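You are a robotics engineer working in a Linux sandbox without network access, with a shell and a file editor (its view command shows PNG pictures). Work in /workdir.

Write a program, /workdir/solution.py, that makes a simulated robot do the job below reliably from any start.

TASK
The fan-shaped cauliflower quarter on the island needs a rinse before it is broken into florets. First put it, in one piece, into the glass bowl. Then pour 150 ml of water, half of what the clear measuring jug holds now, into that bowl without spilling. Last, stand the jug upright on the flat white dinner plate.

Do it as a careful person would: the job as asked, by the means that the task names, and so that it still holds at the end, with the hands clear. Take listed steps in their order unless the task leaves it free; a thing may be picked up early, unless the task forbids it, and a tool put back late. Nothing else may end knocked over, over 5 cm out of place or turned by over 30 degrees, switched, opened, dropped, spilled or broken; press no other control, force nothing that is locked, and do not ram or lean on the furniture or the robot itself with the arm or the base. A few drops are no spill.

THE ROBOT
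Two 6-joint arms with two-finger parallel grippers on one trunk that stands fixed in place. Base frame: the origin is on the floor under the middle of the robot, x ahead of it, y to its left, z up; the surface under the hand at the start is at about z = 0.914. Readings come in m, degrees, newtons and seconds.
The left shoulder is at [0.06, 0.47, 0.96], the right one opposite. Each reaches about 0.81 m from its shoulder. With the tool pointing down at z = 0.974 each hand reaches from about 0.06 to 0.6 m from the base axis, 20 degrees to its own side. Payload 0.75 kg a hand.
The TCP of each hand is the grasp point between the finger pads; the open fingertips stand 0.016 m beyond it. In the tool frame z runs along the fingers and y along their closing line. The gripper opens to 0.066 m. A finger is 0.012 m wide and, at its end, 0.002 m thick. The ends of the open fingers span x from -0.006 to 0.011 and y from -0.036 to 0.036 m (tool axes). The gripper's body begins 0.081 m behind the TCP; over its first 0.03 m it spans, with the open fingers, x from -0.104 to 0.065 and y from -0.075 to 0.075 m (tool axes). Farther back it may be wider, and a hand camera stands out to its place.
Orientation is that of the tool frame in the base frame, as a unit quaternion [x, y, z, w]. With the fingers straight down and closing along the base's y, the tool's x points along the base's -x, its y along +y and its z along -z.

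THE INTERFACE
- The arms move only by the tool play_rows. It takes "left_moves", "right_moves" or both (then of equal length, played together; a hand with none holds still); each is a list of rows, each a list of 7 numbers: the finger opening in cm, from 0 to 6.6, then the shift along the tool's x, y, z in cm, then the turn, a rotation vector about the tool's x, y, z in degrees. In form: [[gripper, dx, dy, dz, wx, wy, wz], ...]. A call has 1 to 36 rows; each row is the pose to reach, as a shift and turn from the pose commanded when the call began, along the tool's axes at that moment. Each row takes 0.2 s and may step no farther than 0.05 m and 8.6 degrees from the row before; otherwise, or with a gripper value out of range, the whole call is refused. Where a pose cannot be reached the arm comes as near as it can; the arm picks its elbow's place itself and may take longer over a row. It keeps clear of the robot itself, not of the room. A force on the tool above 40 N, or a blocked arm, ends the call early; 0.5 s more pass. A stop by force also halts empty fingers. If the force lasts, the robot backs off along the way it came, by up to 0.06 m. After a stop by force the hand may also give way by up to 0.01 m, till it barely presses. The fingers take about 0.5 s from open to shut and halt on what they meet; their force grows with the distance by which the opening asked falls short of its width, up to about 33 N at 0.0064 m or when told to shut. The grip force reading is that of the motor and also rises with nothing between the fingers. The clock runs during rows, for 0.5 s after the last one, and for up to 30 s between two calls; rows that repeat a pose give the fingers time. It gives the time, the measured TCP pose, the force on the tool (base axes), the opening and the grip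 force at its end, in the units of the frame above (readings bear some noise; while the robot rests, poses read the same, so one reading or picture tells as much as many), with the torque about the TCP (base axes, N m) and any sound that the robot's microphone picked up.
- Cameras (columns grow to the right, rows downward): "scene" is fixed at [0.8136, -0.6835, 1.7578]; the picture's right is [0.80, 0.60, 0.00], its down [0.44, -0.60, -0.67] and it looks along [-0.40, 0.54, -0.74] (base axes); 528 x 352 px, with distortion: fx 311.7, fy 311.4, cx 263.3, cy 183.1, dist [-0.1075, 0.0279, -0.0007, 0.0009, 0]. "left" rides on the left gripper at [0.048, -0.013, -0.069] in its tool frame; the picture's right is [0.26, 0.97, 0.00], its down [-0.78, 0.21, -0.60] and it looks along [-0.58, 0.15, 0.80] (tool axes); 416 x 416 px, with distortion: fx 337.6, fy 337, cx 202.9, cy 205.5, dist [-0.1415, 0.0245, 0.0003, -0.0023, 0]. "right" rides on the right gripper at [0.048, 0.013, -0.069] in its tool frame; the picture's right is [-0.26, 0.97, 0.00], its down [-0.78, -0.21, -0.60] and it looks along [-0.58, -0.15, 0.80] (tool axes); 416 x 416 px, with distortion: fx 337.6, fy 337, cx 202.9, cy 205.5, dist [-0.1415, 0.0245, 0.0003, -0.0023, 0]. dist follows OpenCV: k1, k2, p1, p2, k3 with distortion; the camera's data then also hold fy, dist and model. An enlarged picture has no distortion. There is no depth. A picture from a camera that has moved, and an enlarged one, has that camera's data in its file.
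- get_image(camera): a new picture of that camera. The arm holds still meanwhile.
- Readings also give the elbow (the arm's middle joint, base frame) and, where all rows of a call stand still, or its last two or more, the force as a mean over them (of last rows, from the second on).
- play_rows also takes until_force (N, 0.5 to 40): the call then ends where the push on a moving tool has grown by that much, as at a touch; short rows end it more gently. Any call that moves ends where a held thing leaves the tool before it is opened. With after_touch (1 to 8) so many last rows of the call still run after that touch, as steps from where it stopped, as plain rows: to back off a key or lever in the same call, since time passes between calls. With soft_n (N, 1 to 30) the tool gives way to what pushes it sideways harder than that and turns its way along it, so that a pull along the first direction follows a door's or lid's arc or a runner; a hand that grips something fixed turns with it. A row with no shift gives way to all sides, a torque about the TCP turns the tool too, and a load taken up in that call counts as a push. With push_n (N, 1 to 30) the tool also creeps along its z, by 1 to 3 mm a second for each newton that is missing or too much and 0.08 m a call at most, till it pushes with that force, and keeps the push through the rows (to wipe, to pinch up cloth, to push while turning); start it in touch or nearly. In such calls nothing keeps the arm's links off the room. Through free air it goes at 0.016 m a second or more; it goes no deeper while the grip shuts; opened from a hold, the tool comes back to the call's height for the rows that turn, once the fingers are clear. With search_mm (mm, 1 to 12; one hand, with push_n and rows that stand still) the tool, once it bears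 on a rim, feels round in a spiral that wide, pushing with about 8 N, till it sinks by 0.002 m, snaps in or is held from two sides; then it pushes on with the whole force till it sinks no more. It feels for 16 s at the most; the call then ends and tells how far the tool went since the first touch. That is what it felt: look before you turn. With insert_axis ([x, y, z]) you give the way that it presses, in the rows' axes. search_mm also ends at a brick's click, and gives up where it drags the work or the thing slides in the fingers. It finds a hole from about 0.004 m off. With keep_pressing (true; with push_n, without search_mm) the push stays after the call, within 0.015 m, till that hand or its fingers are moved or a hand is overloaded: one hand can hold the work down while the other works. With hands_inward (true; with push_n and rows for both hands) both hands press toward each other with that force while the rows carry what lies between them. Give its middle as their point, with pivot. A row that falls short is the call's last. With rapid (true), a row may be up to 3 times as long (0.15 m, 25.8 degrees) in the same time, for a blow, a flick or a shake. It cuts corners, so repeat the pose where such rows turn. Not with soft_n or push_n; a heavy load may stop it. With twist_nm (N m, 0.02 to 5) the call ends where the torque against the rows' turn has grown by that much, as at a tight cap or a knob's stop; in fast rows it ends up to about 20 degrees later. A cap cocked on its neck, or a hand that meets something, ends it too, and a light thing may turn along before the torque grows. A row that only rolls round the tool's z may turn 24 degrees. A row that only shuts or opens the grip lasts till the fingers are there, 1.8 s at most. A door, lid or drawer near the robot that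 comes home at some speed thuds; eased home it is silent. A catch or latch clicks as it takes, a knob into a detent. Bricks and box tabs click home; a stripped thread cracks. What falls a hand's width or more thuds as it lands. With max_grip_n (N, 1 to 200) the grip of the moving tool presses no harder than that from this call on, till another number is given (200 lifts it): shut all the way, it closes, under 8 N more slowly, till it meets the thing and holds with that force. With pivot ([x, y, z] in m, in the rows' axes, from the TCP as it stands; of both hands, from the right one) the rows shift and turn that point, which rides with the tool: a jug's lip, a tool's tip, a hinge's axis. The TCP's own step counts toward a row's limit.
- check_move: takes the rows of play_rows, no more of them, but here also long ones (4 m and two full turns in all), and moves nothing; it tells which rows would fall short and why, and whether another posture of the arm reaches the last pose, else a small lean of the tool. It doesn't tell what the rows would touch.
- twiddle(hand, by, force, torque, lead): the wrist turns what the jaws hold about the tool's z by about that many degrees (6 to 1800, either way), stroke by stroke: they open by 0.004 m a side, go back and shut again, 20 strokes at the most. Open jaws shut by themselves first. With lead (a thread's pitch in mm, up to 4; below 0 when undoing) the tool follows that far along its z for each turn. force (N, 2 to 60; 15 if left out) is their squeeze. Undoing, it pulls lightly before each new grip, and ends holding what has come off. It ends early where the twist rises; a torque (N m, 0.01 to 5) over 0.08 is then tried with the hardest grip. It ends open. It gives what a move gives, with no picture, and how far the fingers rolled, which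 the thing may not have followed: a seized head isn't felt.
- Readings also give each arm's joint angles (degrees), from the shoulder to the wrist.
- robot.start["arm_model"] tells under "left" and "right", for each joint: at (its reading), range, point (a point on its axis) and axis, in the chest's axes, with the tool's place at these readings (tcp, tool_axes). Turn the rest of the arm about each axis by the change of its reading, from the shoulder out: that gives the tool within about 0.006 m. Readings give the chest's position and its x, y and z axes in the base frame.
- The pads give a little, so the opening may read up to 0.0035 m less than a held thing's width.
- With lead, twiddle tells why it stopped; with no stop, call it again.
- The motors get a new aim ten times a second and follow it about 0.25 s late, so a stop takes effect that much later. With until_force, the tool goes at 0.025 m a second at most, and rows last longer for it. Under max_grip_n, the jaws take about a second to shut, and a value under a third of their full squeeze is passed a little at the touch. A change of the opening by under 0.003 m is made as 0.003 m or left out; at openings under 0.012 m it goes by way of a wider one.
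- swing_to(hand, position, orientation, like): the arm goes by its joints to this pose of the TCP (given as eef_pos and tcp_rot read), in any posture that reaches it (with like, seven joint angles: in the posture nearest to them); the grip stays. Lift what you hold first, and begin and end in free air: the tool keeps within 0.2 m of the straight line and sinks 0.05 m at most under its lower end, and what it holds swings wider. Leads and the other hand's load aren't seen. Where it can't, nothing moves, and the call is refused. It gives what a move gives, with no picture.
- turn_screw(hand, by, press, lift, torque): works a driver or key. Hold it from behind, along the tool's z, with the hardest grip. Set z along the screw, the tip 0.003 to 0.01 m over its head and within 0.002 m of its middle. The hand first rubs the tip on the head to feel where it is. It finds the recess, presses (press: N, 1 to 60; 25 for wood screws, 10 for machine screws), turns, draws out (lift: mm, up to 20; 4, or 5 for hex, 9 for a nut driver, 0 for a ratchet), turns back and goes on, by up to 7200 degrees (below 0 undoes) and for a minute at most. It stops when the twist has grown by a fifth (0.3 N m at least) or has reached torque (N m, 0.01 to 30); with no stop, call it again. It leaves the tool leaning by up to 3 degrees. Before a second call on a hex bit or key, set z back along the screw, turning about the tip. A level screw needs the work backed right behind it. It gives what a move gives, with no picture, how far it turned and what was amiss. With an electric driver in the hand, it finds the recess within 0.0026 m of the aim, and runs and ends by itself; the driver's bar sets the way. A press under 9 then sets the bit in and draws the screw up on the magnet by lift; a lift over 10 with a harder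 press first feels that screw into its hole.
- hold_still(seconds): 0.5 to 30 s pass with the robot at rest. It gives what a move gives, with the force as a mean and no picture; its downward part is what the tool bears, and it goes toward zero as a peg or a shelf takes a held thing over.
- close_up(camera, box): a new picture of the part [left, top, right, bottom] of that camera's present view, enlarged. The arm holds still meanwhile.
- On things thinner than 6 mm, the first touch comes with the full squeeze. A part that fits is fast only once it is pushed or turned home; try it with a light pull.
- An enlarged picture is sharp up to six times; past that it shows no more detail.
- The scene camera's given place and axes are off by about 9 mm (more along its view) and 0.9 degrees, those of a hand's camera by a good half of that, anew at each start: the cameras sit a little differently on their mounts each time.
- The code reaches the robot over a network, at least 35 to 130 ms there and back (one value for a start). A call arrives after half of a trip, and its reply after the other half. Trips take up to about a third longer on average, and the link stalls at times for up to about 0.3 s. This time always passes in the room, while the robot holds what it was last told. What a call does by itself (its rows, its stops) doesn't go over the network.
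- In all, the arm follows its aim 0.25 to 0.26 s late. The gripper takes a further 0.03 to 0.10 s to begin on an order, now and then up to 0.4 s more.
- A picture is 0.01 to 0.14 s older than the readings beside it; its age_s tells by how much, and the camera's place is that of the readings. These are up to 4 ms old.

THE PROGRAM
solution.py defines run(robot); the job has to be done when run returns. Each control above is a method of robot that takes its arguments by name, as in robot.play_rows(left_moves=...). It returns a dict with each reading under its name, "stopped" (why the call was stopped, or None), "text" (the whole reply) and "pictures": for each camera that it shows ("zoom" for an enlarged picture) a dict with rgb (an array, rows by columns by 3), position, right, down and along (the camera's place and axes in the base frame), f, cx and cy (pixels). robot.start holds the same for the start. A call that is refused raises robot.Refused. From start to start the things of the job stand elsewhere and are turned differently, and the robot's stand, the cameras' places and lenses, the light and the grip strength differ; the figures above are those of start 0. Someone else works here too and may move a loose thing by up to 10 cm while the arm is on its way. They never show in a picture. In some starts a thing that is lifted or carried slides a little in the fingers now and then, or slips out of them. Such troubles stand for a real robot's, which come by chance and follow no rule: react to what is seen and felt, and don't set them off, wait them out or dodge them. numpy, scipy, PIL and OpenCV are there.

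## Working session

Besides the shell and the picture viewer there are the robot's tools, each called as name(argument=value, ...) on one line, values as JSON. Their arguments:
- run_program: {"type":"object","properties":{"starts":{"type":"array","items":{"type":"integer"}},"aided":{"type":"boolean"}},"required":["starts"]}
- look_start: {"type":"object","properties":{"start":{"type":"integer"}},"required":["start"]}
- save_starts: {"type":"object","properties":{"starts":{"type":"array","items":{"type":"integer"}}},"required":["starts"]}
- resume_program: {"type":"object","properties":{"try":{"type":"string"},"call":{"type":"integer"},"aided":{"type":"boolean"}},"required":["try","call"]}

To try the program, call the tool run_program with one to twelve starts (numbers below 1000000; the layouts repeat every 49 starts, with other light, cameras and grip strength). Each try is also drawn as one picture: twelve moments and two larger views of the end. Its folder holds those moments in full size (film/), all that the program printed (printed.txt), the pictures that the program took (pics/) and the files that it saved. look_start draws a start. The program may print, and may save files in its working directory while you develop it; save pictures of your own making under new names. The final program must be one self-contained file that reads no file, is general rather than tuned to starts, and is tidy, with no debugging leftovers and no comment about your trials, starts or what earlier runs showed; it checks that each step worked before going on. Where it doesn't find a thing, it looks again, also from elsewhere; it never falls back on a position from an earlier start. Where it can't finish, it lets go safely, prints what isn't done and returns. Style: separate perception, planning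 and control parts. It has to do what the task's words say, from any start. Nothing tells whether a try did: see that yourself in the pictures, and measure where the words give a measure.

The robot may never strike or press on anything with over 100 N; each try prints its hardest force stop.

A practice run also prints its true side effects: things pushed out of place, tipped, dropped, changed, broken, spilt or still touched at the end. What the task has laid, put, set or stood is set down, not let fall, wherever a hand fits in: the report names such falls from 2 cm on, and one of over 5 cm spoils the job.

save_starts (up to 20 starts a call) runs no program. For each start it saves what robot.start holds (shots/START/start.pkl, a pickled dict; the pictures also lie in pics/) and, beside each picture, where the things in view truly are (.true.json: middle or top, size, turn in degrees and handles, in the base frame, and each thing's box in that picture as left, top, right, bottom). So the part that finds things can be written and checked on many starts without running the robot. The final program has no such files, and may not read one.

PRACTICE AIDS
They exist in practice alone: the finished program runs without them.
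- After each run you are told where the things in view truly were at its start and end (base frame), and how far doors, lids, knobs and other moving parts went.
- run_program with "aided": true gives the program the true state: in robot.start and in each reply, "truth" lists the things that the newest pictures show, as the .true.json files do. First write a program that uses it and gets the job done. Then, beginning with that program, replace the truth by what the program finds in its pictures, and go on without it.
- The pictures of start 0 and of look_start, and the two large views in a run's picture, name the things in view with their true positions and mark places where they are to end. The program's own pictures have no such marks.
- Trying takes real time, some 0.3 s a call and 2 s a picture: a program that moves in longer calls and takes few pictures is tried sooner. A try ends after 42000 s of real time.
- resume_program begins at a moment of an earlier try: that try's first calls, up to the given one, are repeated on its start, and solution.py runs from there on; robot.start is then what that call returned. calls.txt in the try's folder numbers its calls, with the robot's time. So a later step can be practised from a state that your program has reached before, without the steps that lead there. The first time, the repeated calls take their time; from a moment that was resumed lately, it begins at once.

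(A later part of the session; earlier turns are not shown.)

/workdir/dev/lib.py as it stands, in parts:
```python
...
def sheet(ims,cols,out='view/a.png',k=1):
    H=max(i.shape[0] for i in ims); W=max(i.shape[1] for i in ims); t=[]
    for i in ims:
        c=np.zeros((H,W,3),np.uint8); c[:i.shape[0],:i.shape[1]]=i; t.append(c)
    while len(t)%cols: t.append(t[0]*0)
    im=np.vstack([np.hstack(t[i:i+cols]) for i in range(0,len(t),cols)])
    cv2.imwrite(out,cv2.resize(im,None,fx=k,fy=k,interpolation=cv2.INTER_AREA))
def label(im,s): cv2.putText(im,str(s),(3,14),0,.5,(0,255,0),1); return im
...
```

```bash
cd /workdir; cat > dev/t_sp.py <<'E'
exec(open('dev/lib.py').read())
ims=[]
for r in sys.argv[1:]:
    r='runs/'+r
    calls=[l.split() for l in open(r+'/calls.txt')]
    zs=sorted(glob.glob(r+'/pics/*_zoom.png')); ks=[i for i,c in enumerate(calls) if c[3]=='close_up']; pic=dict(zip(ks,zs))
    last=-99
    for i,c in enumerate(calls):
        if c[3]=='hold_still' and calls[i-1][3]=='play_rows' and all(x[3]=='close_up' for x in calls[i+1:i+4]):
            print(r,i+1,pic[i+2],pic[i+3])
E
python3 dev/t_sp.py 059_start133 059_start137; grep -n "class Bowl" -A25 src/d_shapes.py; grep -n "class Quarter" -A45 src/d_shapes.py; grep -n "class Jug" -A30 src/d_shapes.py; grep -n "def in_bowl" -A45 src/g_plan.py
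```

```text
runs/059_start133 143 runs/059_start133/pics/173_zoom.png runs/059_start133/pics/174_zoom.png
runs/059_start133 159 runs/059_start133/pics/191_zoom.png runs/059_start133/pics/192_zoom.png
runs/059_start133 177 runs/059_start133/pics/212_zoom.png runs/059_start133/pics/213_zoom.png
runs/059_start137 124 runs/059_start137/pics/149_zoom.png runs/059_start137/pics/150_zoom.png
runs/059_start137 141 runs/059_start137/pics/168_zoom.png runs/059_start137/pics/169_zoom.png
runs/059_start137 158 runs/059_start137/pics/188_zoom.png runs/059_start137/pics/189_zoom.png
107:class Bowl(Thing):
108-    """The glass bowl about the middle of its foot: a thick rim above a foot ring."""
109-
110-    RIM, FOOT = Curve.ring(0.0993, 0.091, PALE), Curve.ring(0.0444, 0.0048, PALE, 36)
111-    INSIDE = ((0.0, 0.04, 0.055, 0.068, 0.081, 0.093), (0.009, 0.009, 0.017, 0.032, 0.058, 0.094))
112-    SOLID = (0.075, 0.106, 0.1)
113-    SIZE = 0.11
114-
115-    @classmethod
116-    def outline(cls, eye):
117-        return cls.RIM.tube(eye, Z, 0.0028, 0.006) + cls.FOOT.tube(eye, Z, 0.0005, 0.0068)
118-
119-
120-class Plate(Thing):
121-    FLOOR, FLOOR_RADIUS = 0.008, 0.077
122-    EDGES = [Curve.ring(0.135, 0.024, PALE, 90), Curve.ring(FLOOR_RADIUS, 0.0064, LINE, 24)]
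123-    SOLID = (0.135, 0.135, 0.026)
124-    SIZE = 0.14
125-
126-    @classmethod
127-    def outline(cls, _eye):
128-        return cls.EDGES
129-
130-
131-class Block(Thing):
132-    """The round chopping block, which only has to be kept clear of."""
40:class Quarter(Thing):
41-    """The cauliflower quarter about its centre of mass, lying on its curd.
42-
43-    Two fan-shaped cut faces and the flat coring cut between them, over a round curd.
44-    It also rests propped on its broad end, with the floret at its narrow end raised.
45-    """
46-
47-    HEIGHT = 0.038
48-    PROPPED, PROPPED_HEIGHT = rotation((50.1, 18.2, -0.6)), 0.047
49-    SOLID = (0.06, 0.065, 0.12)
50-    SIZE = 0.08
51-    RIMS = [np.array(rim) / 1000 for rim in (
52-        [(48, -31, 40), (56, -32, 29), (62, -30, 18), (65, -24, 7), (66, -17, -3), (61, -4, -11),
53-         (57, 6, -15), (51, 16, -16), (45, 20, -12), (44, 26, -17), (41, 32, -20), (29, 46, -16),
54-         (20, 53, -11), (12, 57, -3), (7, 56, 6), (0, 65, 8), (-9, 73, 12), (-15, 73, 21), (-23, 69, 36)],
55-        [(-23, 69, 36), (-30, 68, 29), (-36, 65, 22), (-41, 57, 15), (-45, 47, 9), (-44, 38, 8),
56-         (-50, 37, 3), (-54, 32, -3), (-57, 21, -9), (-60, 12, -13), (-58, 2, -13), (-55, -3, -11),
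57-         (-57, -10, -14), (-55, -24, -15), (-50, -37, -12), (-43, -48, -7), (-35, -51, 1),
58-         (-30, -57, 5), (-21, -60, 14), (-13, -59, 22), (-9, -55, 27)],
59-        [(-9, -55, 27), (0, -53, 29), (10, -47, 32), (20, -45, 34), (29, -41, 36), (41, -39, 38),
60-         (48, -31, 40)])]
61-    NORMALS = unit([(0.717, 0.520, 0.464), (-0.714, -0.130, 0.688), (-0.181, -0.093, 0.979)])
62-    OFFSETS = np.array([0.0370, 0.0323, 0.0335])
63-    CURD = np.array([
64-        (15, -29, -35), (-22, 22, -33), (-20, -19, -38), (6, 31, -33), (-29, -36, -31), (16, -48, 2),
65-        (-36, 14, -32), (-33, -55, -6), (-37, 56, 5), (22, -50, 14), (-40, 20, -28), (25, 32, -29),
66-        (-4, 60, -6), (-46, -38, -20), (-7, 5, -38), (-48, -13, -23), (28, 41, -22)]) / 1000
67-    POINTS = np.vstack([CURD] + RIMS)
68-    RIM_CURVES = [Curve.through(rim, rim.mean(axis=0), PALE) for rim in RIMS]
69-
70-    @classmethod
71-    def propped(cls, T):
72-        return tilt_of(T) > 25
73-
74-    @classmethod
75-    def resting(cls, T):
76-        return pose(T[:3, :3], (*T[:2, 3], TABLE + (cls.PROPPED_HEIGHT if cls.propped(T) else cls.HEIGHT)))
77-
78-    @classmethod
79-    def middle(cls, T):
80-        return T[:3, 3]
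81-
82-    @classmethod
83-    def search(cls, place, _level):
84-        return [T for turn in (np.eye(3), cls.PROPPED)
85-                for T in spins(cls.resting(pose(turn, place)), range(0, 360, 30))], cls.outline
143:class Jug(Thing):
144-    """The measuring jug about the middle of its base, with x towards the handle."""
145-
146-    FOOT, TOP, HEIGHT = 0.0517, 0.060, 0.1434
147-    LIP = np.array([-0.0723, 0, HEIGHT])
148-    HANDLE = 0.0965
149-    FLOOR, BORE, FLARE = 0.0024, 0.049, 0.042
150-    SOLID = (0.053, 0.065, 0.145)
151-    SIZE = 0.1
152-    RIM = Curve.ring(TOP + 0.0123 * np.exp(-((np.arange(72) * 5 - 180) / 16) ** 2), HEIGHT, LINE)
153-    SPOUT = RIM.part(RIM.outward[:, 0] < -0.93)
154-    BAR = Curve.through([(TOP, 0, 0.1286)]
155-                        + [(0.0794 + 0.018 * np.sin(a), 0, 0.1104 + 0.018 * np.cos(a))
156-                           for a in np.radians(np.arange(0, 91, 15))]
157-                        + [(0.0946, 0, 0.031)], np.zeros(3), LINE, 0.004)
158-    BALLS = np.array([(*(heading(a) * r + Z * z), 0.01) for a in range(0, 360, 30)
159-                      for r, z in ((0.042, 0.01), (0.044, 0.04), (0.046, 0.07), (0.05, 0.134))]
160-                     + [(0.095, 0, 0.04, 0.01), (0.095, 0, 0.08, 0.01), (-0.062, 0, 0.134, 0.01)])
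161-
162-    @classmethod
163-    def resting(cls, T):
164-        return standing(T[:3, 3], yaw_of(T))
165-
166-    @classmethod
167-    def search(cls, place, level):
168-        rim = Curve.ring(cls.TOP, cls.HEIGHT, LINE, 48)
169-        return [standing(place)], lambda eye: [rim] + cls.walls(eye) + cls.water(eye, level)
170-
171-    @classmethod
172-    def bottom(cls, eye):
173-        """The near edges of the base and of the floor inside; the far ones are bent by the water."""
61:def in_bowl(Q, bowl, above=0.0):
62-    """The quarter, turned as Q, where it lies deepest in the bowl without touching; raised by above."""
63-    points = Quarter.POINTS @ Q[:3, :3].T
64-
65-    def height(aside):
66-        return np.max(np.interp(np.hypot(*(points[:, :2] + aside).T), *Bowl.INSIDE) - points[:, 2])
67-
68-    aside = min(itertools.product(np.arange(-0.02, 0.021, 0.004), repeat=2), key=height)
69-    return pose(Q[:3, :3], bowl[:3, 3] + (*aside, height(aside) + above))
70-
71-
72-def way_into_bowl(arm, now, Q, held, things):
73-    """The cost and the poses of the held quarter from Q, up past the rim and over it to the bowl's floor."""
74-    top = Z * (TABLE + Bowl.SOLID[2] + Quarter.PROPPED_HEIGHT + 0.03)
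75-    others = without(without(things, Bowl), Quarter)
76-
77-    def cost(way):
78-        return tool_cost(arm, [T @ held for T in through(way, 0.03, 10)], others, now)[0]
79-
80-    def rising_cost(way):
81-        balls = placed_balls(through(way[1:], 0.02, 10)[1:], np.insert(Quarter.POINTS, 3, 0, axis=1))
82-        return (cost(way) + min(penalty(clearance(balls, without(things, Quarter)), -0.01, 0.02), 3.0)
83-                + 3 * level_distance(way[0][:3, 3], way[-1][:3, 3]))
84-
85-    rising = min(([Q, shifted(Q, Z * 0.015), pose(Q[:3, :3], Q[:3, 3] * (1, 1, 0) + top + (*aside, 0))]
86-                  for aside in itertools.product(np.arange(-0.075, 0.076, 0.025), repeat=2)), key=rising_cost)
87-    ends = [in_bowl(T, things[Bowl]) for T in spins(Q, range(-90, 91, 10))]
88-    way = min((rising + [pose(end[:3, :3], end[:3, 3] * (1, 1, 0) + top), end] for end in ends),
89-              key=lambda way: cost(way) + 0.002 * gap(Q, way[-1])[1])
90-    return cost(way), way
91-
92-
93-# ----------------------------------------------------------------------------
94-# Planning: how to handle the jug
95-# ----------------------------------------------------------------------------
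96-
97-
98-class Grip:
99-    """A way for one arm to hold the jug: by the handle to carry it, or by the rim to turn it where it stands."""
100-
101-    # Low on the handle's straight bar: a jug that slides keeps its lean until the fingers come to the bend.
102-    ON_HANDLE = np.array([Jug.HANDLE, 0, 0.066])
103-    ROOM_TO_SLIDE = 0.025
104-    PITCH, DEPTH, SPLAY = 30, -0.004, 5
105-    # Under the jug's weight, hand and jug hang lower than the readings say.
106-    DROOP = shifted(turned(np.eye(4), -4 * Y, ON_HANDLE), -0.002 * Z)
```

View /workdir/runs/059_start137/film.png

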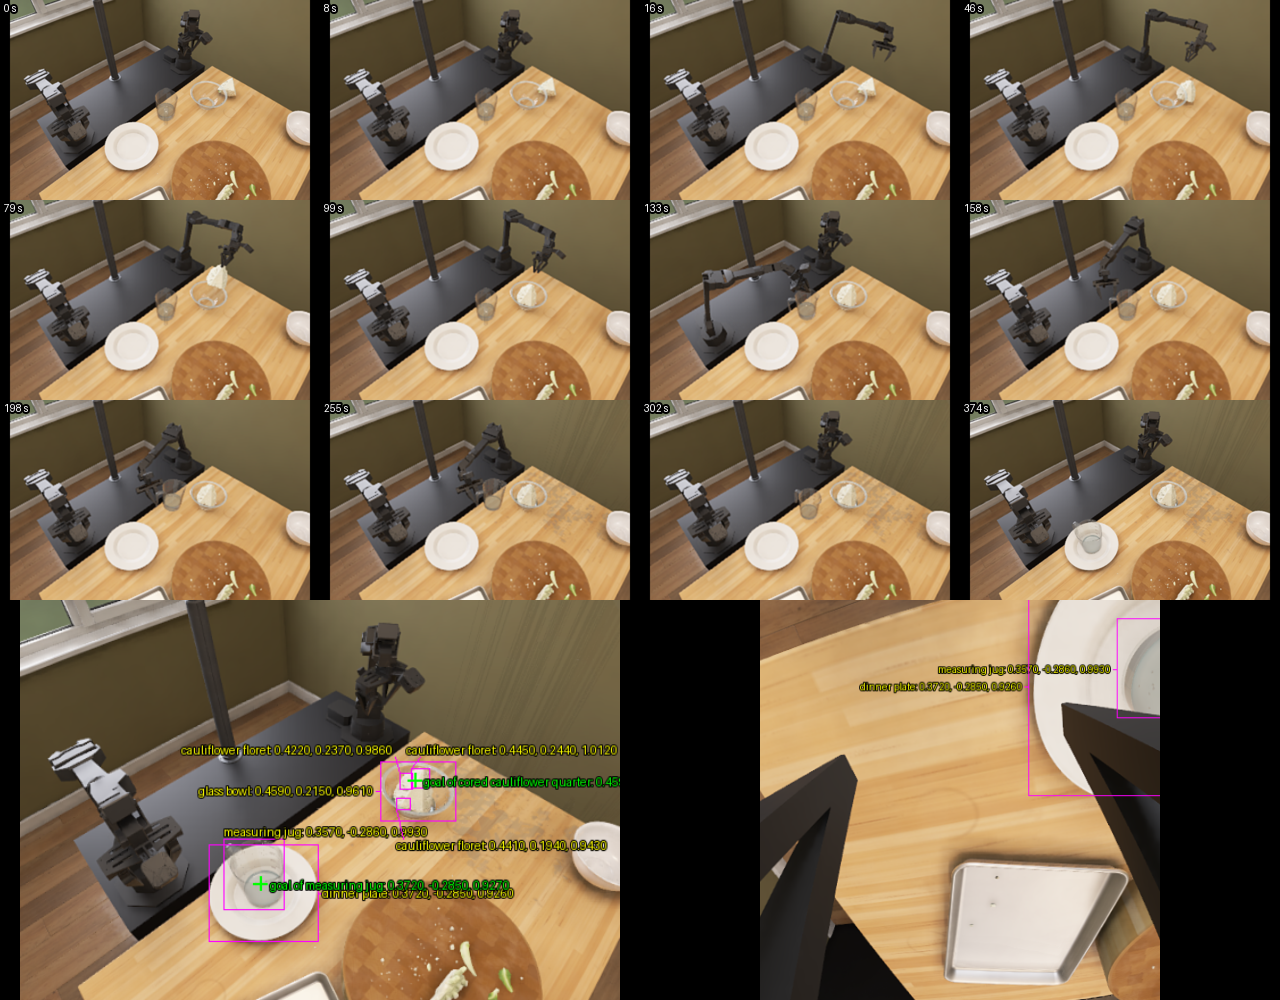

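```bash
cd /workdir; python3 - <<'E'
exec(open('dev/lib.py').read())
ims=[]
for r,ps in (('059_start133',(173,191,212)),('059_start137',(149,168,188))):
    for p in ps:
        ims.append(label(cv2.imread(f'runs/{r}/pics/{p}_zoom.png'),f'{r} {p}'))
    for p in ps:
        ims.append(label(cv2.imread(f'runs/{r}/pics/{p+1}_zoom.png'),f'{r} {p+1}'))
sheet(ims,3,k=1.0)
E
```

```text
(no output)
```

View /workdir/view/a.png

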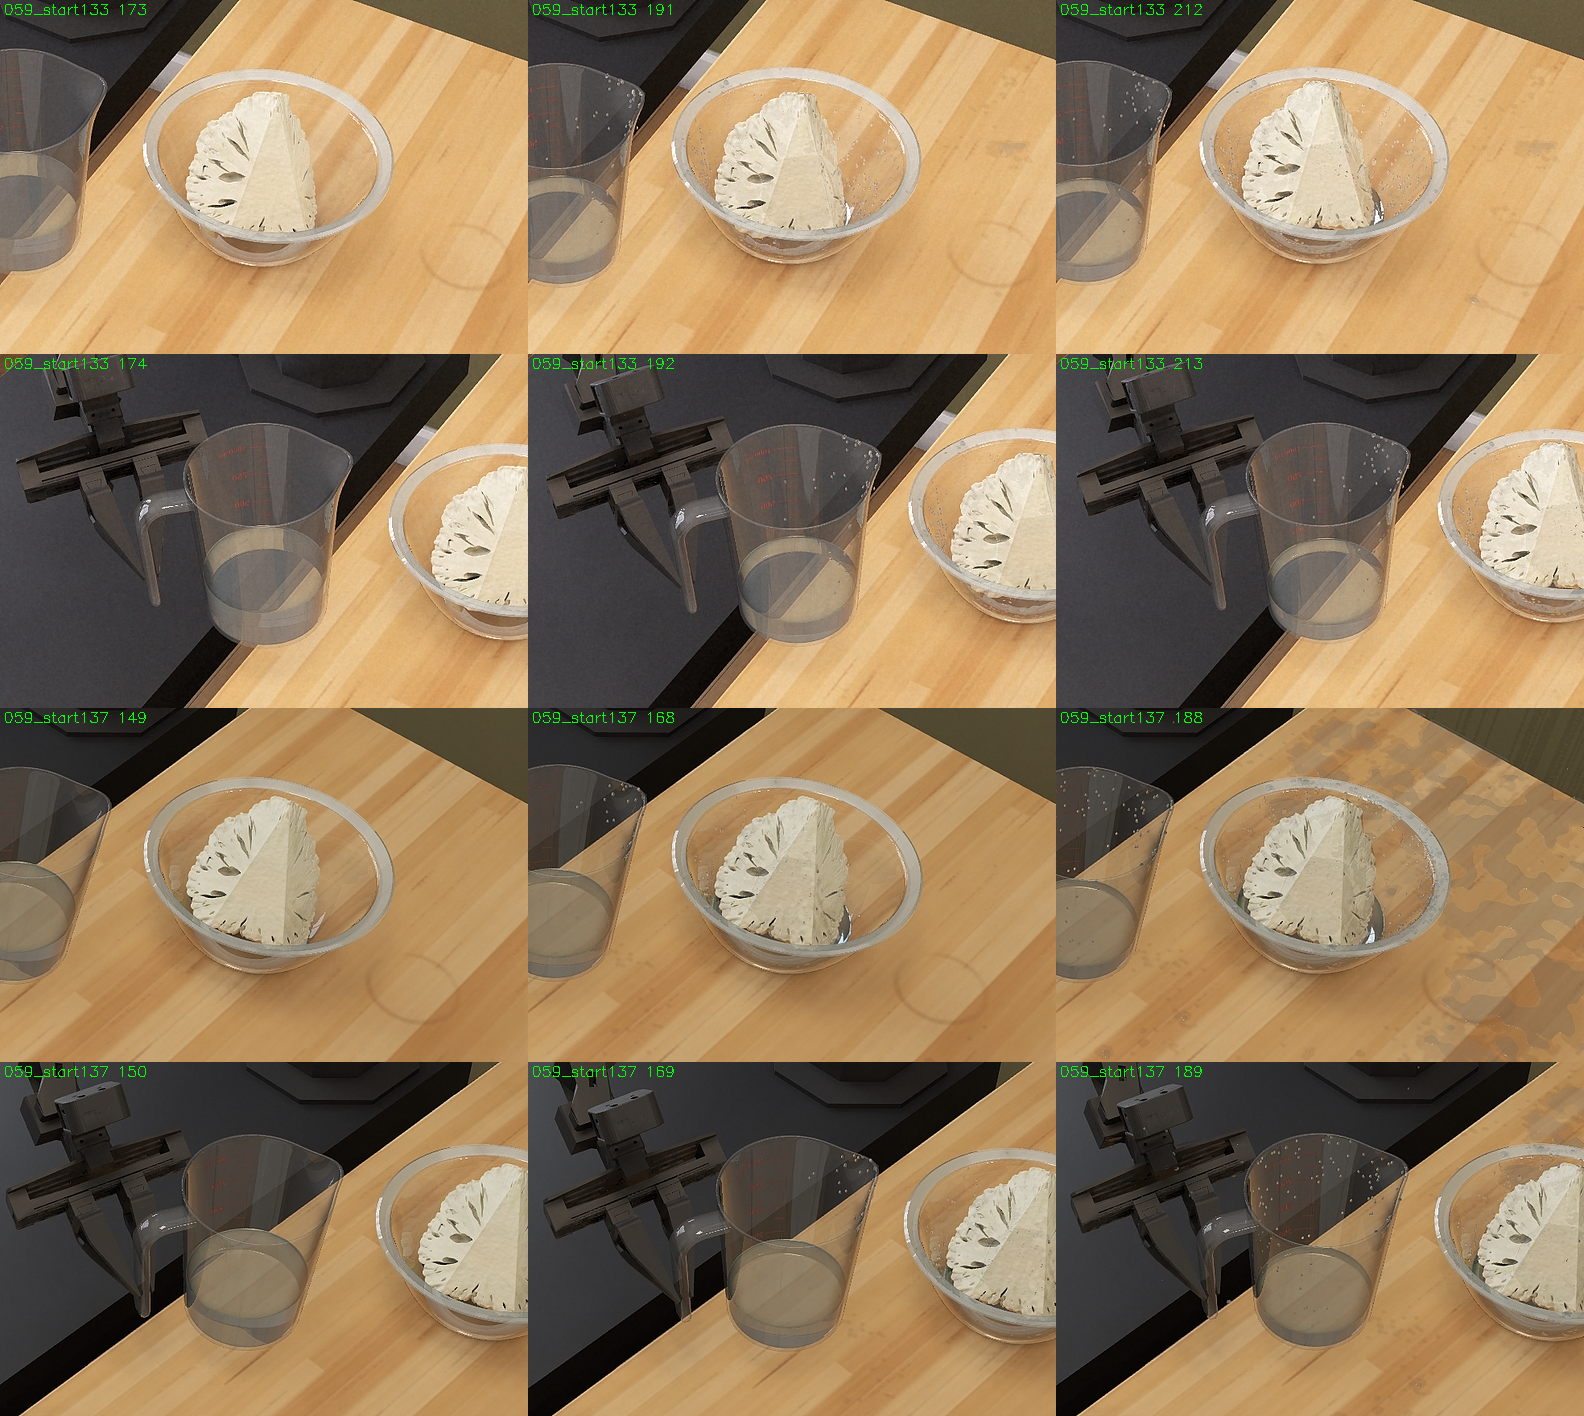

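```bash
cd /workdir; ls -ld --time-style=full-iso runs/05[6789]_* | awk '{print $7,$9}' | cut -c1-8,19-; cat > dev/t_sp2.py <<'E'
exec(open('dev/lib.py').read())
ims=[]
for r in sorted(sum([glob.glob(f'runs/{a}_start*') for a in sys.argv[1:]],[])):
    calls=[l.split() for l in open(r+'/calls.txt')]
    zs=sorted(glob.glob(r+'/pics/*_zoom.png')); ks=[i for i,c in enumerate(calls) if c[3]=='close_up']; pic=dict(zip(ks,zs))
    got=None
    for i,c in enumerate(calls):
        if c[3]=='hold_still' and calls[i-1][3]=='play_rows' and all(x[3]=='close_up' for x in calls[i+1:i+4]):
            got=pic[i+2]
    if got: ims.append(label(cv2.imread(got)[:352],r[5:]))
sheet(ims,4,k=.85)
E
python3 dev/t_sp2.py 058 059
```

```text
22:03:07 runs/056_start105
21:43:28 runs/056_start106
21:48:42 runs/056_start107
21:53:56 runs/056_start108
21:36:13 runs/056_start109
21:50:17 runs/056_start110
21:37:46 runs/056_start111
22:02:12 runs/056_start112
22:10:47 runs/056_start113
21:52:32 runs/056_start114
21:48:48 runs/056_start115
21:55:20 runs/056_start116
22:51:03 runs/057_start106
22:55:24 runs/057_start107
22:45:12 runs/057_start109
22:55:31 runs/057_start110
22:57:59 runs/057_start113
00:22:00 runs/058_start117
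00:16:37 runs/058_start118
00:07:36 runs/058_start119
00:05:41 runs/058_start120
00:09:28 runs/058_start121
00:23:39 runs/058_start122
00:11:07 runs/058_start123
00:18:59 runs/058_start124
00:10:25 runs/058_start125
00:19:43 runs/058_start126
00:13:12 runs/058_start127
00:15:00 runs/058_start128
02:39:30 runs/059_start129
02:40:16 runs/059_start130
02:24:33 runs/059_start131
02:39:20 runs/059_start132
03:38:23 runs/059_start133
01:44:43 runs/059_start134
02:35:22 runs/059_start135
02:20:48 runs/059_start136
02:30:22 runs/059_start137
02:36:33 runs/059_start138
02:36:39 runs/059_start139
02:30:03 runs/059_start140
```

View /workdir/view/a.png

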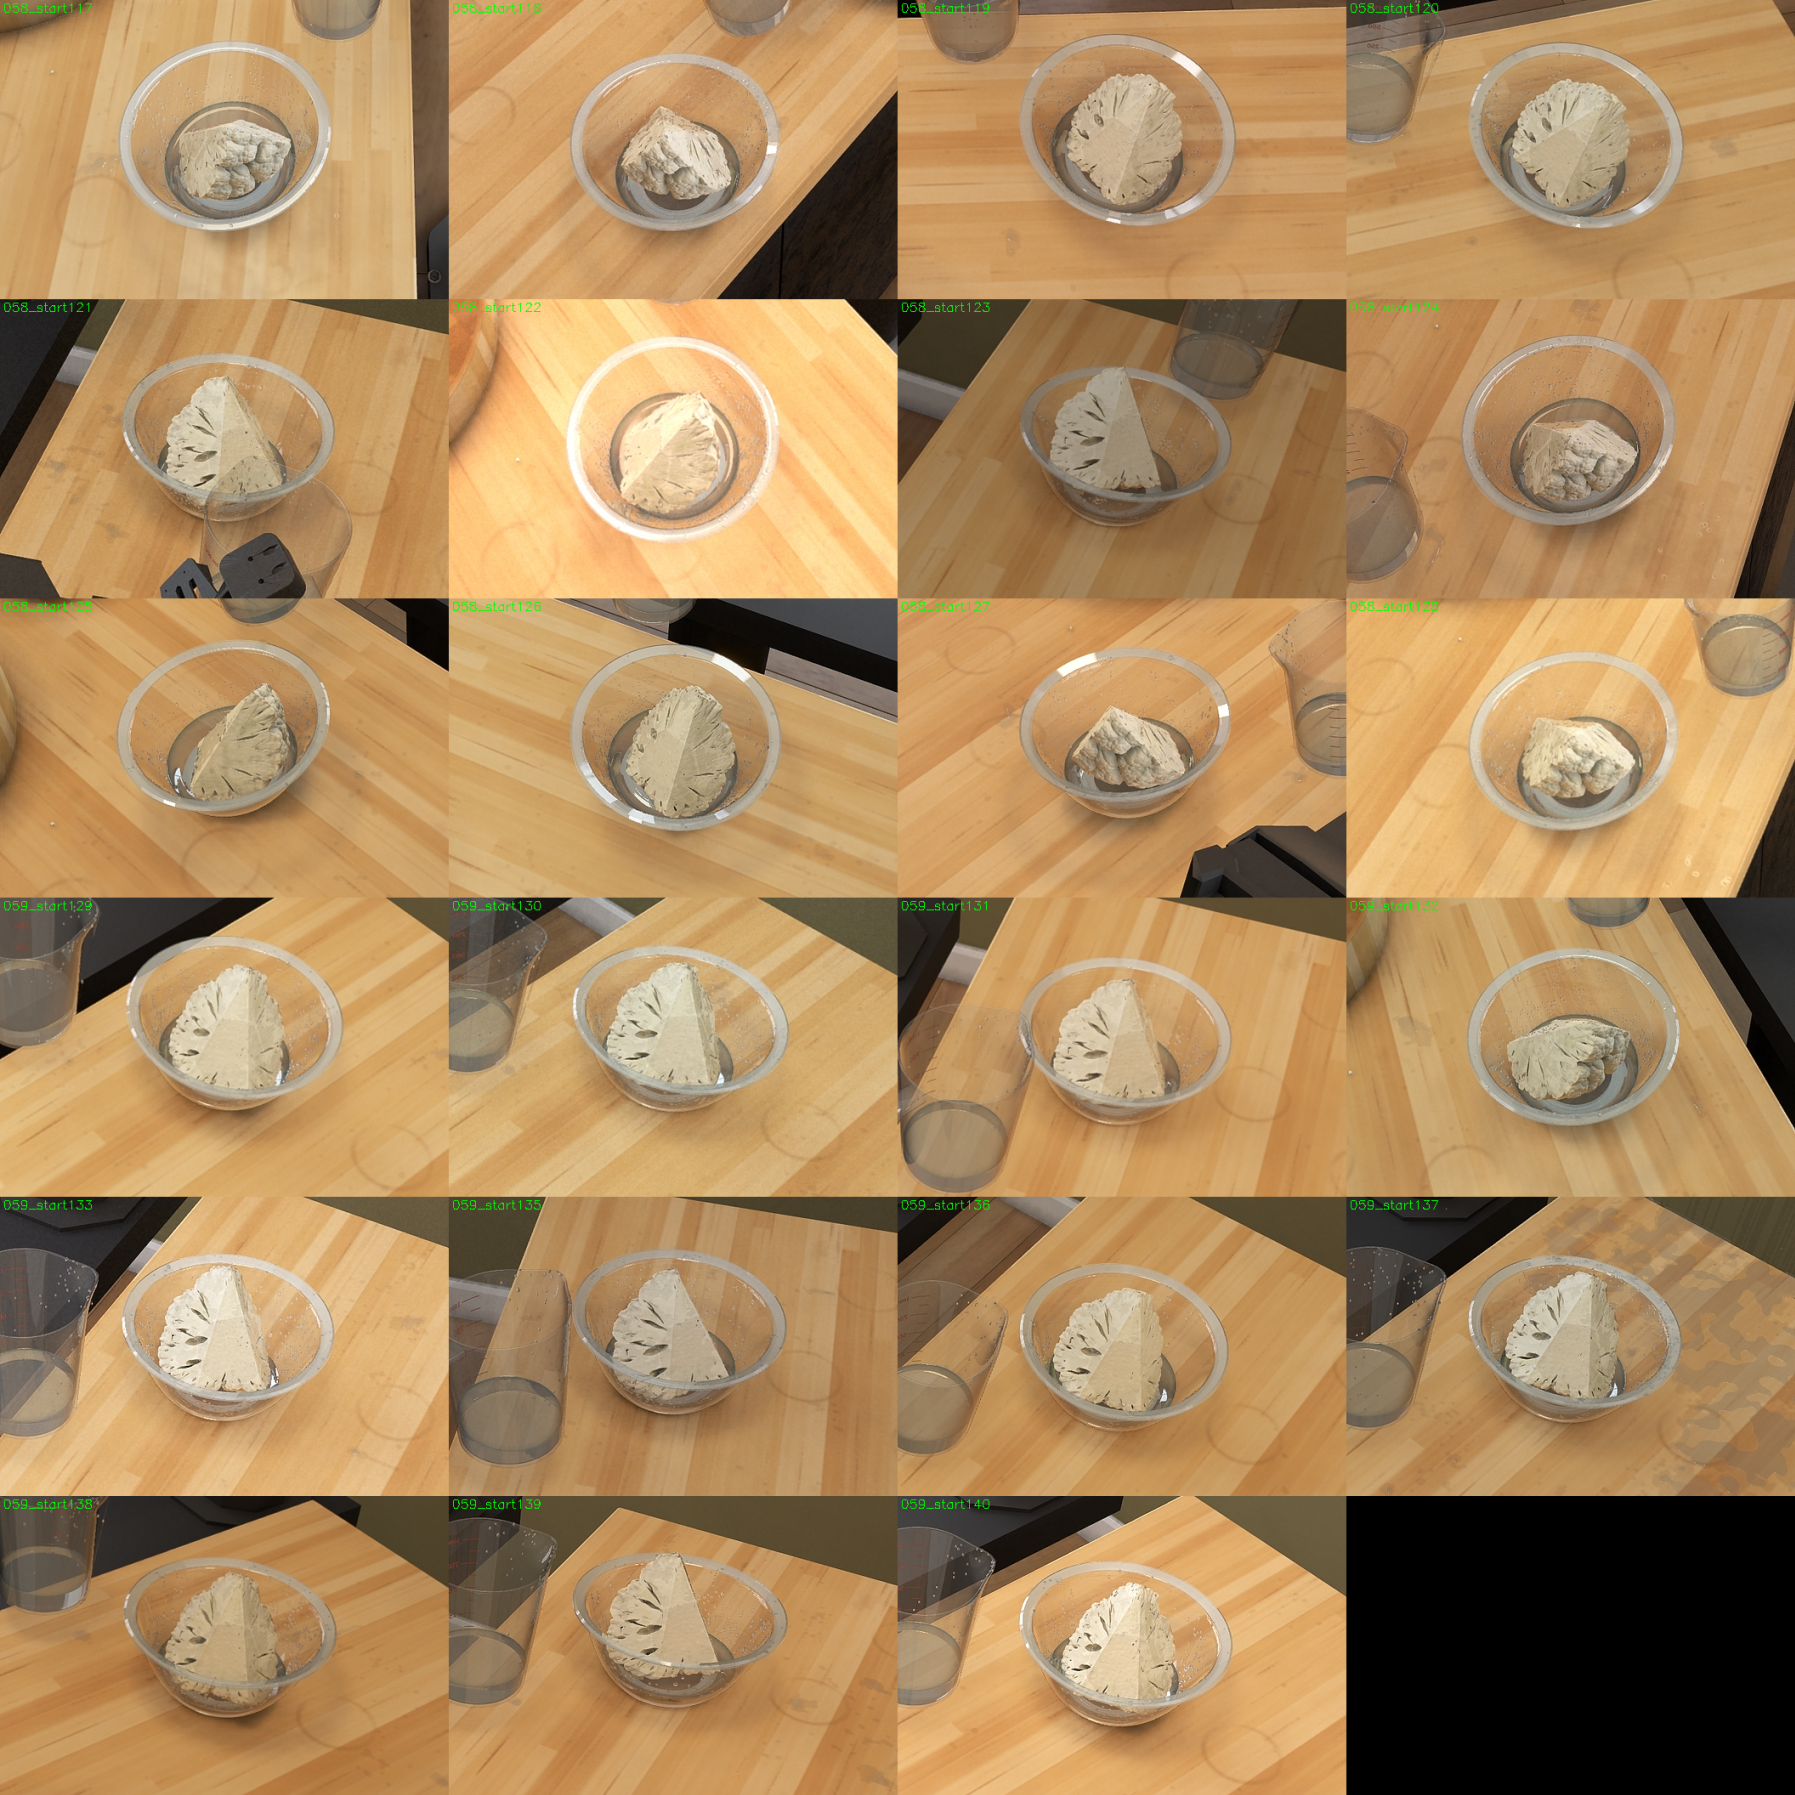

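```bash
cd /workdir; cat runs/059_start134/printed.txt | head -5; awk '{print $1,$2,$4}' runs/059_start134/calls.txt | sed -n 55,100p | tr '\n' ';'; ls runs/059_start134/pics/*.png | xargs -n1 basename | tr '\n' ' '; grep -n "def viewpoints" -A40 src/g_plan.py; grep -n "def hide_arm" -B2 -A25 src/*.py; grep -n "def shows" -A12 src/*.py; grep -n "def parked" -B2 -A8 src/*.py; grep -n "def follow" -A45 src/h_control.py
```

```text
Setback: no hand can get at the quarter's narrow end.
Setback: no hand can get at the quarter's narrow end.
Setback: no hand can get at the quarter's narrow end.
Setback: no hand can get at the quarter's narrow end.
Setback: no hand can get at the quarter's narrow end.
55 89.6 close_up;56 91.0 close_up;57 96.1 swing_to;58 97.0 play_rows;59 97.1 get_image;60 97.8 close_up;61 100.2 play_rows;62 100.3 get_image;63 102.6 play_rows;64 102.6 get_image;65 104.6 play_rows;66 105.6 play_rows;67 106.6 play_rows;68 110.5 play_rows;69 112.2 play_rows;70 112.2 close_up;71 114.0 play_rows;72 121.6 play_rows;73 123.1 play_rows;74 130.9 play_rows;75 133.7 play_rows;76 134.7 play_rows;77 134.9 close_up;78 138.6 play_rows;79 139.6 play_rows;80 140.6 play_rows;81 140.7 get_image;82 142.3 play_rows;83 143.7 play_rows;84 146.8 play_rows;85 149.1 play_rows;86 150.1 play_rows;87 151.8 swing_to;88 154.2 swing_to;89 154.2 close_up;90 154.6 close_up;91 154.7 get_image;92 160.7 close_up;93 162.3 close_up;94 164.0 close_up;95 167.4 play_rows;96 168.6 play_rows;97 168.7 get_image;98 173.6 close_up;99 175.0 close_up;100 176.4 close_up;000_left.png 000_right.png 000_scene.png 001_scene.png 002_zoom.png 003_scene.png 004_zoom.png 005_scene.png 006_zoom.png 008_scene.png 009_zoom.png 010_scene.png 011_zoom.png 012_zoom.png 013_zoom.png 018_left.png 019_zoom.png 021_left.png 024_left.png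 034_zoom.png 035_zoom.png 036_zoom.png 037_scene.png 038_zoom.png 039_zoom.png 041_zoom.png 045_zoom.png 046_scene.png 047_zoom.png 048_zoom.png 050_zoom.png 051_zoom.png 052_left.png 054_zoom.png 055_zoom.png 057_zoom.png 062_zoom.png 063_scene.png 064_zoom.png 065_zoom.png 067_zoom.png 068_zoom.png 072_left.png 073_zoom.png 075_left.png 078_left.png 085_zoom.png 094_zoom.png 099_left.png 108_zoom.png 109_zoom.png 111_scene.png 112_zoom.png 113_zoom.png 114_zoom.png 118_scene.png 119_zoom.png 120_zoom.png 121_zoom.png 122_left.png 124_zoom.png 125_zoom.png 126_zoom.png 131_scene.png 132_zoom.png 133_zoom.png 134_zoom.png 135_right.png 136_zoom.png 141_zoom.png 142_zoom.png 143_zoom.png 144_scene.png 145_zoom.png 146_zoom.png 147_zoom.png 151_zoom.png 152_scene.png 153_zoom.png 154_zoom.png 155_zoom.png 156_zoom.png 157_right.png 158_zoom.png 160_zoom.png 161_zoom.png 165_zoom.png 166_scene.png 167_zoom.png 168_zoom.png 169_zoom.png 170_zoom.png 171_left.png 172_zoom.png 174_zoom.png 175_zoom.png 179_zoom.png 180_zoom.png 181_zoom.png 182_scene.png 183_zoom.png 184_zoom.png 185_zoom.png 188_zoom.png 189_scene.png 190_zoom.png 191_zoom.png 192_zoom.png 193_zoom.png 194_right.png 195_zoom.png 196_zoom.png 198_zoom.png 202_zoom.png 203_scene.png 204_zoom.png 205_zoom.png 206_zoom.png 207_zoom.png 208_left.png 209_zoom.png 210_zoom.png 212_zoom.png 216_zoom.png 217_zoom.png 218_zoom.png 219_scene.png 220_zoom.png 221_zoom.png 222_zoom.png 225_zoom.png 226_scene.png 227_zoom.png 228_zoom.png 229_zoom.png 230_zoom.png 231_right.png 232_zoom.png 233_zoom.png 234_zoom.png 239_zoom.png 240_scene.png 241_zoom.png 242_zoom.png 243_zoom.png 244_zoom.png 245_left.png 246_zoom.png 247_zoom.png 248_zoom.png 253_zoom.png 254_zoom.png 255_zoom.png 256_scene.png 257_zoom.png 258_zoom.png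 259_zoom.png 262_zoom.png 263_scene.png 264_zoom.png 265_zoom.png 266_zoom.png 267_zoom.png 268_right.png 269_zoom.png 270_zoom.png 271_zoom.png 276_zoom.png 277_scene.png 278_zoom.png 279_zoom.png 280_zoom.png 281_zoom.png 282_left.png 283_zoom.png 284_zoom.png 285_zoom.png 290_zoom.png 291_zoom.png 292_zoom.png 293_scene.png 294_zoom.png 295_zoom.png 296_zoom.png 299_zoom.png 300_scene.png 301_zoom.png 302_zoom.png 303_zoom.png 304_zoom.png 305_right.png 306_zoom.png 307_zoom.png 308_zoom.png 312_zoom.png 313_scene.png 314_zoom.png 315_zoom.png 316_zoom.png 317_zoom.png 318_left.png 319_zoom.png 320_zoom.png 321_zoom.png 325_zoom.png 326_zoom.png 327_zoom.png 328_scene.png 329_zoom.png 330_zoom.png 331_zoom.png 334_zoom.png 335_scene.png 336_zoom.png 337_zoom.png 338_zoom.png 339_zoom.png 340_right.png 341_zoom.png 342_zoom.png 343_zoom.png 347_zoom.png 348_scene.png 349_zoom.png 350_zoom.png 351_zoom.png 352_zoom.png 353_left.png 354_zoom.png 355_zoom.png 356_zoom.png 360_zoom.png 361_zoom.png 362_zoom.png 363_scene.png 364_zoom.png 365_zoom.png 366_zoom.png 369_zoom.png 370_scene.png 371_zoom.png 372_zoom.png 373_zoom.png 374_zoom.png 375_right.png 376_zoom.png 377_zoom.png 378_zoom.png 382_zoom.png 383_scene.png 384_zoom.png 385_zoom.png 386_zoom.png 387_zoom.png 388_left.png 389_zoom.png 390_zoom.png 391_zoom.png 395_zoom.png 396_zoom.png 397_zoom.png 398_scene.png 399_zoom.png 400_zoom.png 401_zoom.png 404_zoom.png 405_scene.png 406_zoom.png 407_zoom.png 408_zoom.png 409_zoom.png 410_right.png 411_zoom.png 412_zoom.png 413_zoom.png 417_zoom.png 418_scene.png 419_zoom.png 420_zoom.png 421_zoom.png 422_zoom.png 423_left.png 424_zoom.png 425_zoom.png 426_zoom.png 430_zoom.png 431_zoom.png src/c_edges.py-55-        return np.stack([u, v], -1) * self.focal + self.centre
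src/c_edges.py-56-
src/c_edges.py:57:    def hide_arm(self, balls):
src/c_edges.py-58-        """Disregard what is dark in and around the balls that cover an arm."""
src/c_edges.py-59-        discs = np.zeros(self.hidden.shape, np.uint8)
src/c_edges.py-60-        for ball in balls[apply(inverse(self.pose), balls[:, :3])[:, 2] > 0.05]:
src/c_edges.py-61-            u, v = np.clip(self.project(ball[:3]), -5000, 5000).astype(int).tolist()
src/c_edges.py-62-            cv2.circle(discs, (u, v), int(self.scale(ball[:3]) * (ball[3] + 0.02)), 1, -1)
src/c_edges.py-63-        dark = ndimage.binary_opening((discs > 0) & (self.log.max(axis=2) < np.log(110)), iterations=2)
src/c_edges.py-64-        self.hidden |= ndimage.binary_dilation(dark, iterations=4)
src/c_edges.py-65-
src/c_edges.py-66-    def hide_solid(self, corners):
src/c_edges.py-67-        """Disregard the part of the picture that a convex solid covers."""
src/c_edges.py-68-        cover = np.zeros(self.hidden.shape, np.uint8)
src/c_edges.py-69-        cv2.fillConvexPoly(cover, cv2.convexHull(self.project(corners).astype(np.int32)), 1)
src/c_edges.py-70-        self.hidden |= ndimage.binary_dilation(cover, iterations=5)
src/c_edges.py-71-
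src/c_edges.py-72-    def scale(self, point):
src/c_edges.py-73-        """Pixels to the metre at a point."""
src/c_edges.py-74-        return self.focal[0] / max((point - self.eye) @ self.pose[:3, 2], 0.02)
src/c_edges.py-75-
src/c_edges.py-76-    def frames(self, pixels, margin=2):
src/c_edges.py-77-        return np.all((pixels > margin) & (pixels < self.size - 1 - margin), axis=-1)
src/c_edges.py-78-
src/c_edges.py-79-    def shows(self, pixels):
src/c_edges.py-80-        u, v = np.moveaxis(np.clip(pixels, 0, self.size - 1).astype(int), -1, 0)
src/c_edges.py-81-        return self.frames(pixels) & ~self.hidden[v, u]
src/c_edges.py-82-
src/c_edges.py:79:    def shows(self, pixels):
src/c_edges.py-80-        u, v = np.moveaxis(np.clip(pixels, 0, self.size - 1).astype(int), -1, 0)
src/c_edges.py-81-        return self.frames(pixels) & ~self.hidden[v, u]
src/c_edges.py-82-
src/c_edges.py-83-    def sample(self, pixels, image=None):
src/c_edges.py-84-        image = self.log if image is None else image
src/c_edges.py-85-        grid = pixels.reshape(len(pixels), -1, 2).astype(np.float32)
src/c_edges.py-86-        values = cv2.remap(image, grid, None, cv2.INTER_LINEAR, borderMode=cv2.BORDER_REPLICATE)
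src/c_edges.py-87-        return values.reshape(pixels.shape[:-1] + image.shape[2:])
src/c_edges.py-88-
src/c_edges.py-89-    def edge_profiles(self, pixels, normals, kind, reach):
src/c_edges.py-90-        """Edge strength (0 to 1) at each offset from -reach to reach along the normals."""
src/c_edges.py-91-        across = np.arange(-reach - 4, reach + 5)
src/h_control.py-68-
src/h_control.py-69-    @property
src/h_control.py:70:    def parked(self):
src/h_control.py-71-        return gap(self.goal, self.home)[0] < 0.02
src/h_control.py-72-
src/h_control.py-73-    def balls(self):
src/h_control.py-74-        return self.arm.balls([self.pose])[0]
src/h_control.py-75-
src/h_control.py-76-    def check(self, reply):
src/h_control.py-77-        if reply["stopped"]:
src/h_control.py-78-            self.goal = self.aim = self.pose
125:    def follow(self, poses, step=0.03, turn=6.0, rest=1):
126-        """Move through the poses, by step metres and turn degrees a row, and stay for rest rows.
127-
128-        Where the arm stalls, it goes on with more care.
129-        """
130-        path = through([self.goal] + poses, step, turn)[1:]
131-        if self.loaded and self.arm.play(self.arm.way([self.pose] + path, self.joints)[1:]) < 0:
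132-            raise Setback(f"the {self.side} wrist cannot turn that far")
133-        for stalls in range(4):
134-            careful = Arm.EASY_SPARE * (2.0 if stalls else 1.0 if self.loaded else 0.5)
135-            path = self.paced(path, careful)
136-            aims, self.goal = self.aims(path, careful, 4.0 if stalls else 9.0), poses[-1]
137-            try:
138-                self.play(aims + aims[-1:] * rest)
139-                return self.track.extend(path)
140-            except Halt as halt:
141-                passed = int(np.argmin([np.dot(gap(T, self.pose), (1, 0.002)) for T in path]))
142-                self.track.extend(path[:passed])
143-                path = path[passed:]
144-                if stalls == 3 or not isinstance(halt, Stall):
145-                    raise
146-
147-    def load(self, trail):
148-        """Begin to carry something under which the joints trail by this much more."""
149-        self.track, self.unloaded, self.trail = [self.goal], self.trail, self.trail + trail
150-
151-    def unload(self):
152-        if self.loaded:
153-            self.trail, self.unloaded = self.unloaded, None
154-
155-    def learn(self):
156-        """Note how far the joints stayed behind in the last move, which has to have ended in free air."""
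157-        reached, wanted = self.arm.way([self.pose, self.goal], self.joints)
158-        behind = wanted - reached
159-        behind[[3, 5]] -= (behind[[3, 5]] - behind[[3, 5]].mean()) * max(0, 1 - abs(wanted[4]) / 20)
160-        seen = np.clip(np.choose(self.rising, self.trail) + behind / self.leverage(self.goal), -7, 7)
161-        self.trail = np.array([np.where(self.rising, np.minimum(self.trail[0], seen), seen),
162-                               np.where(self.rising, seen, np.maximum(self.trail[1], seen))])
163-
164-    def trim(self, rounds=3, tolerance=0.0015):
165-        """After a move in free air, correct the aim until the tool is at its goal."""
166-        for _ in range(rounds):
167-            distance, angle = gap(self.pose, self.goal)
168-            if distance > 0.05 or angle > 12:
169-                raise Setback(f"the {self.side} hand did not get to its goal")
170-            self.learn()
```

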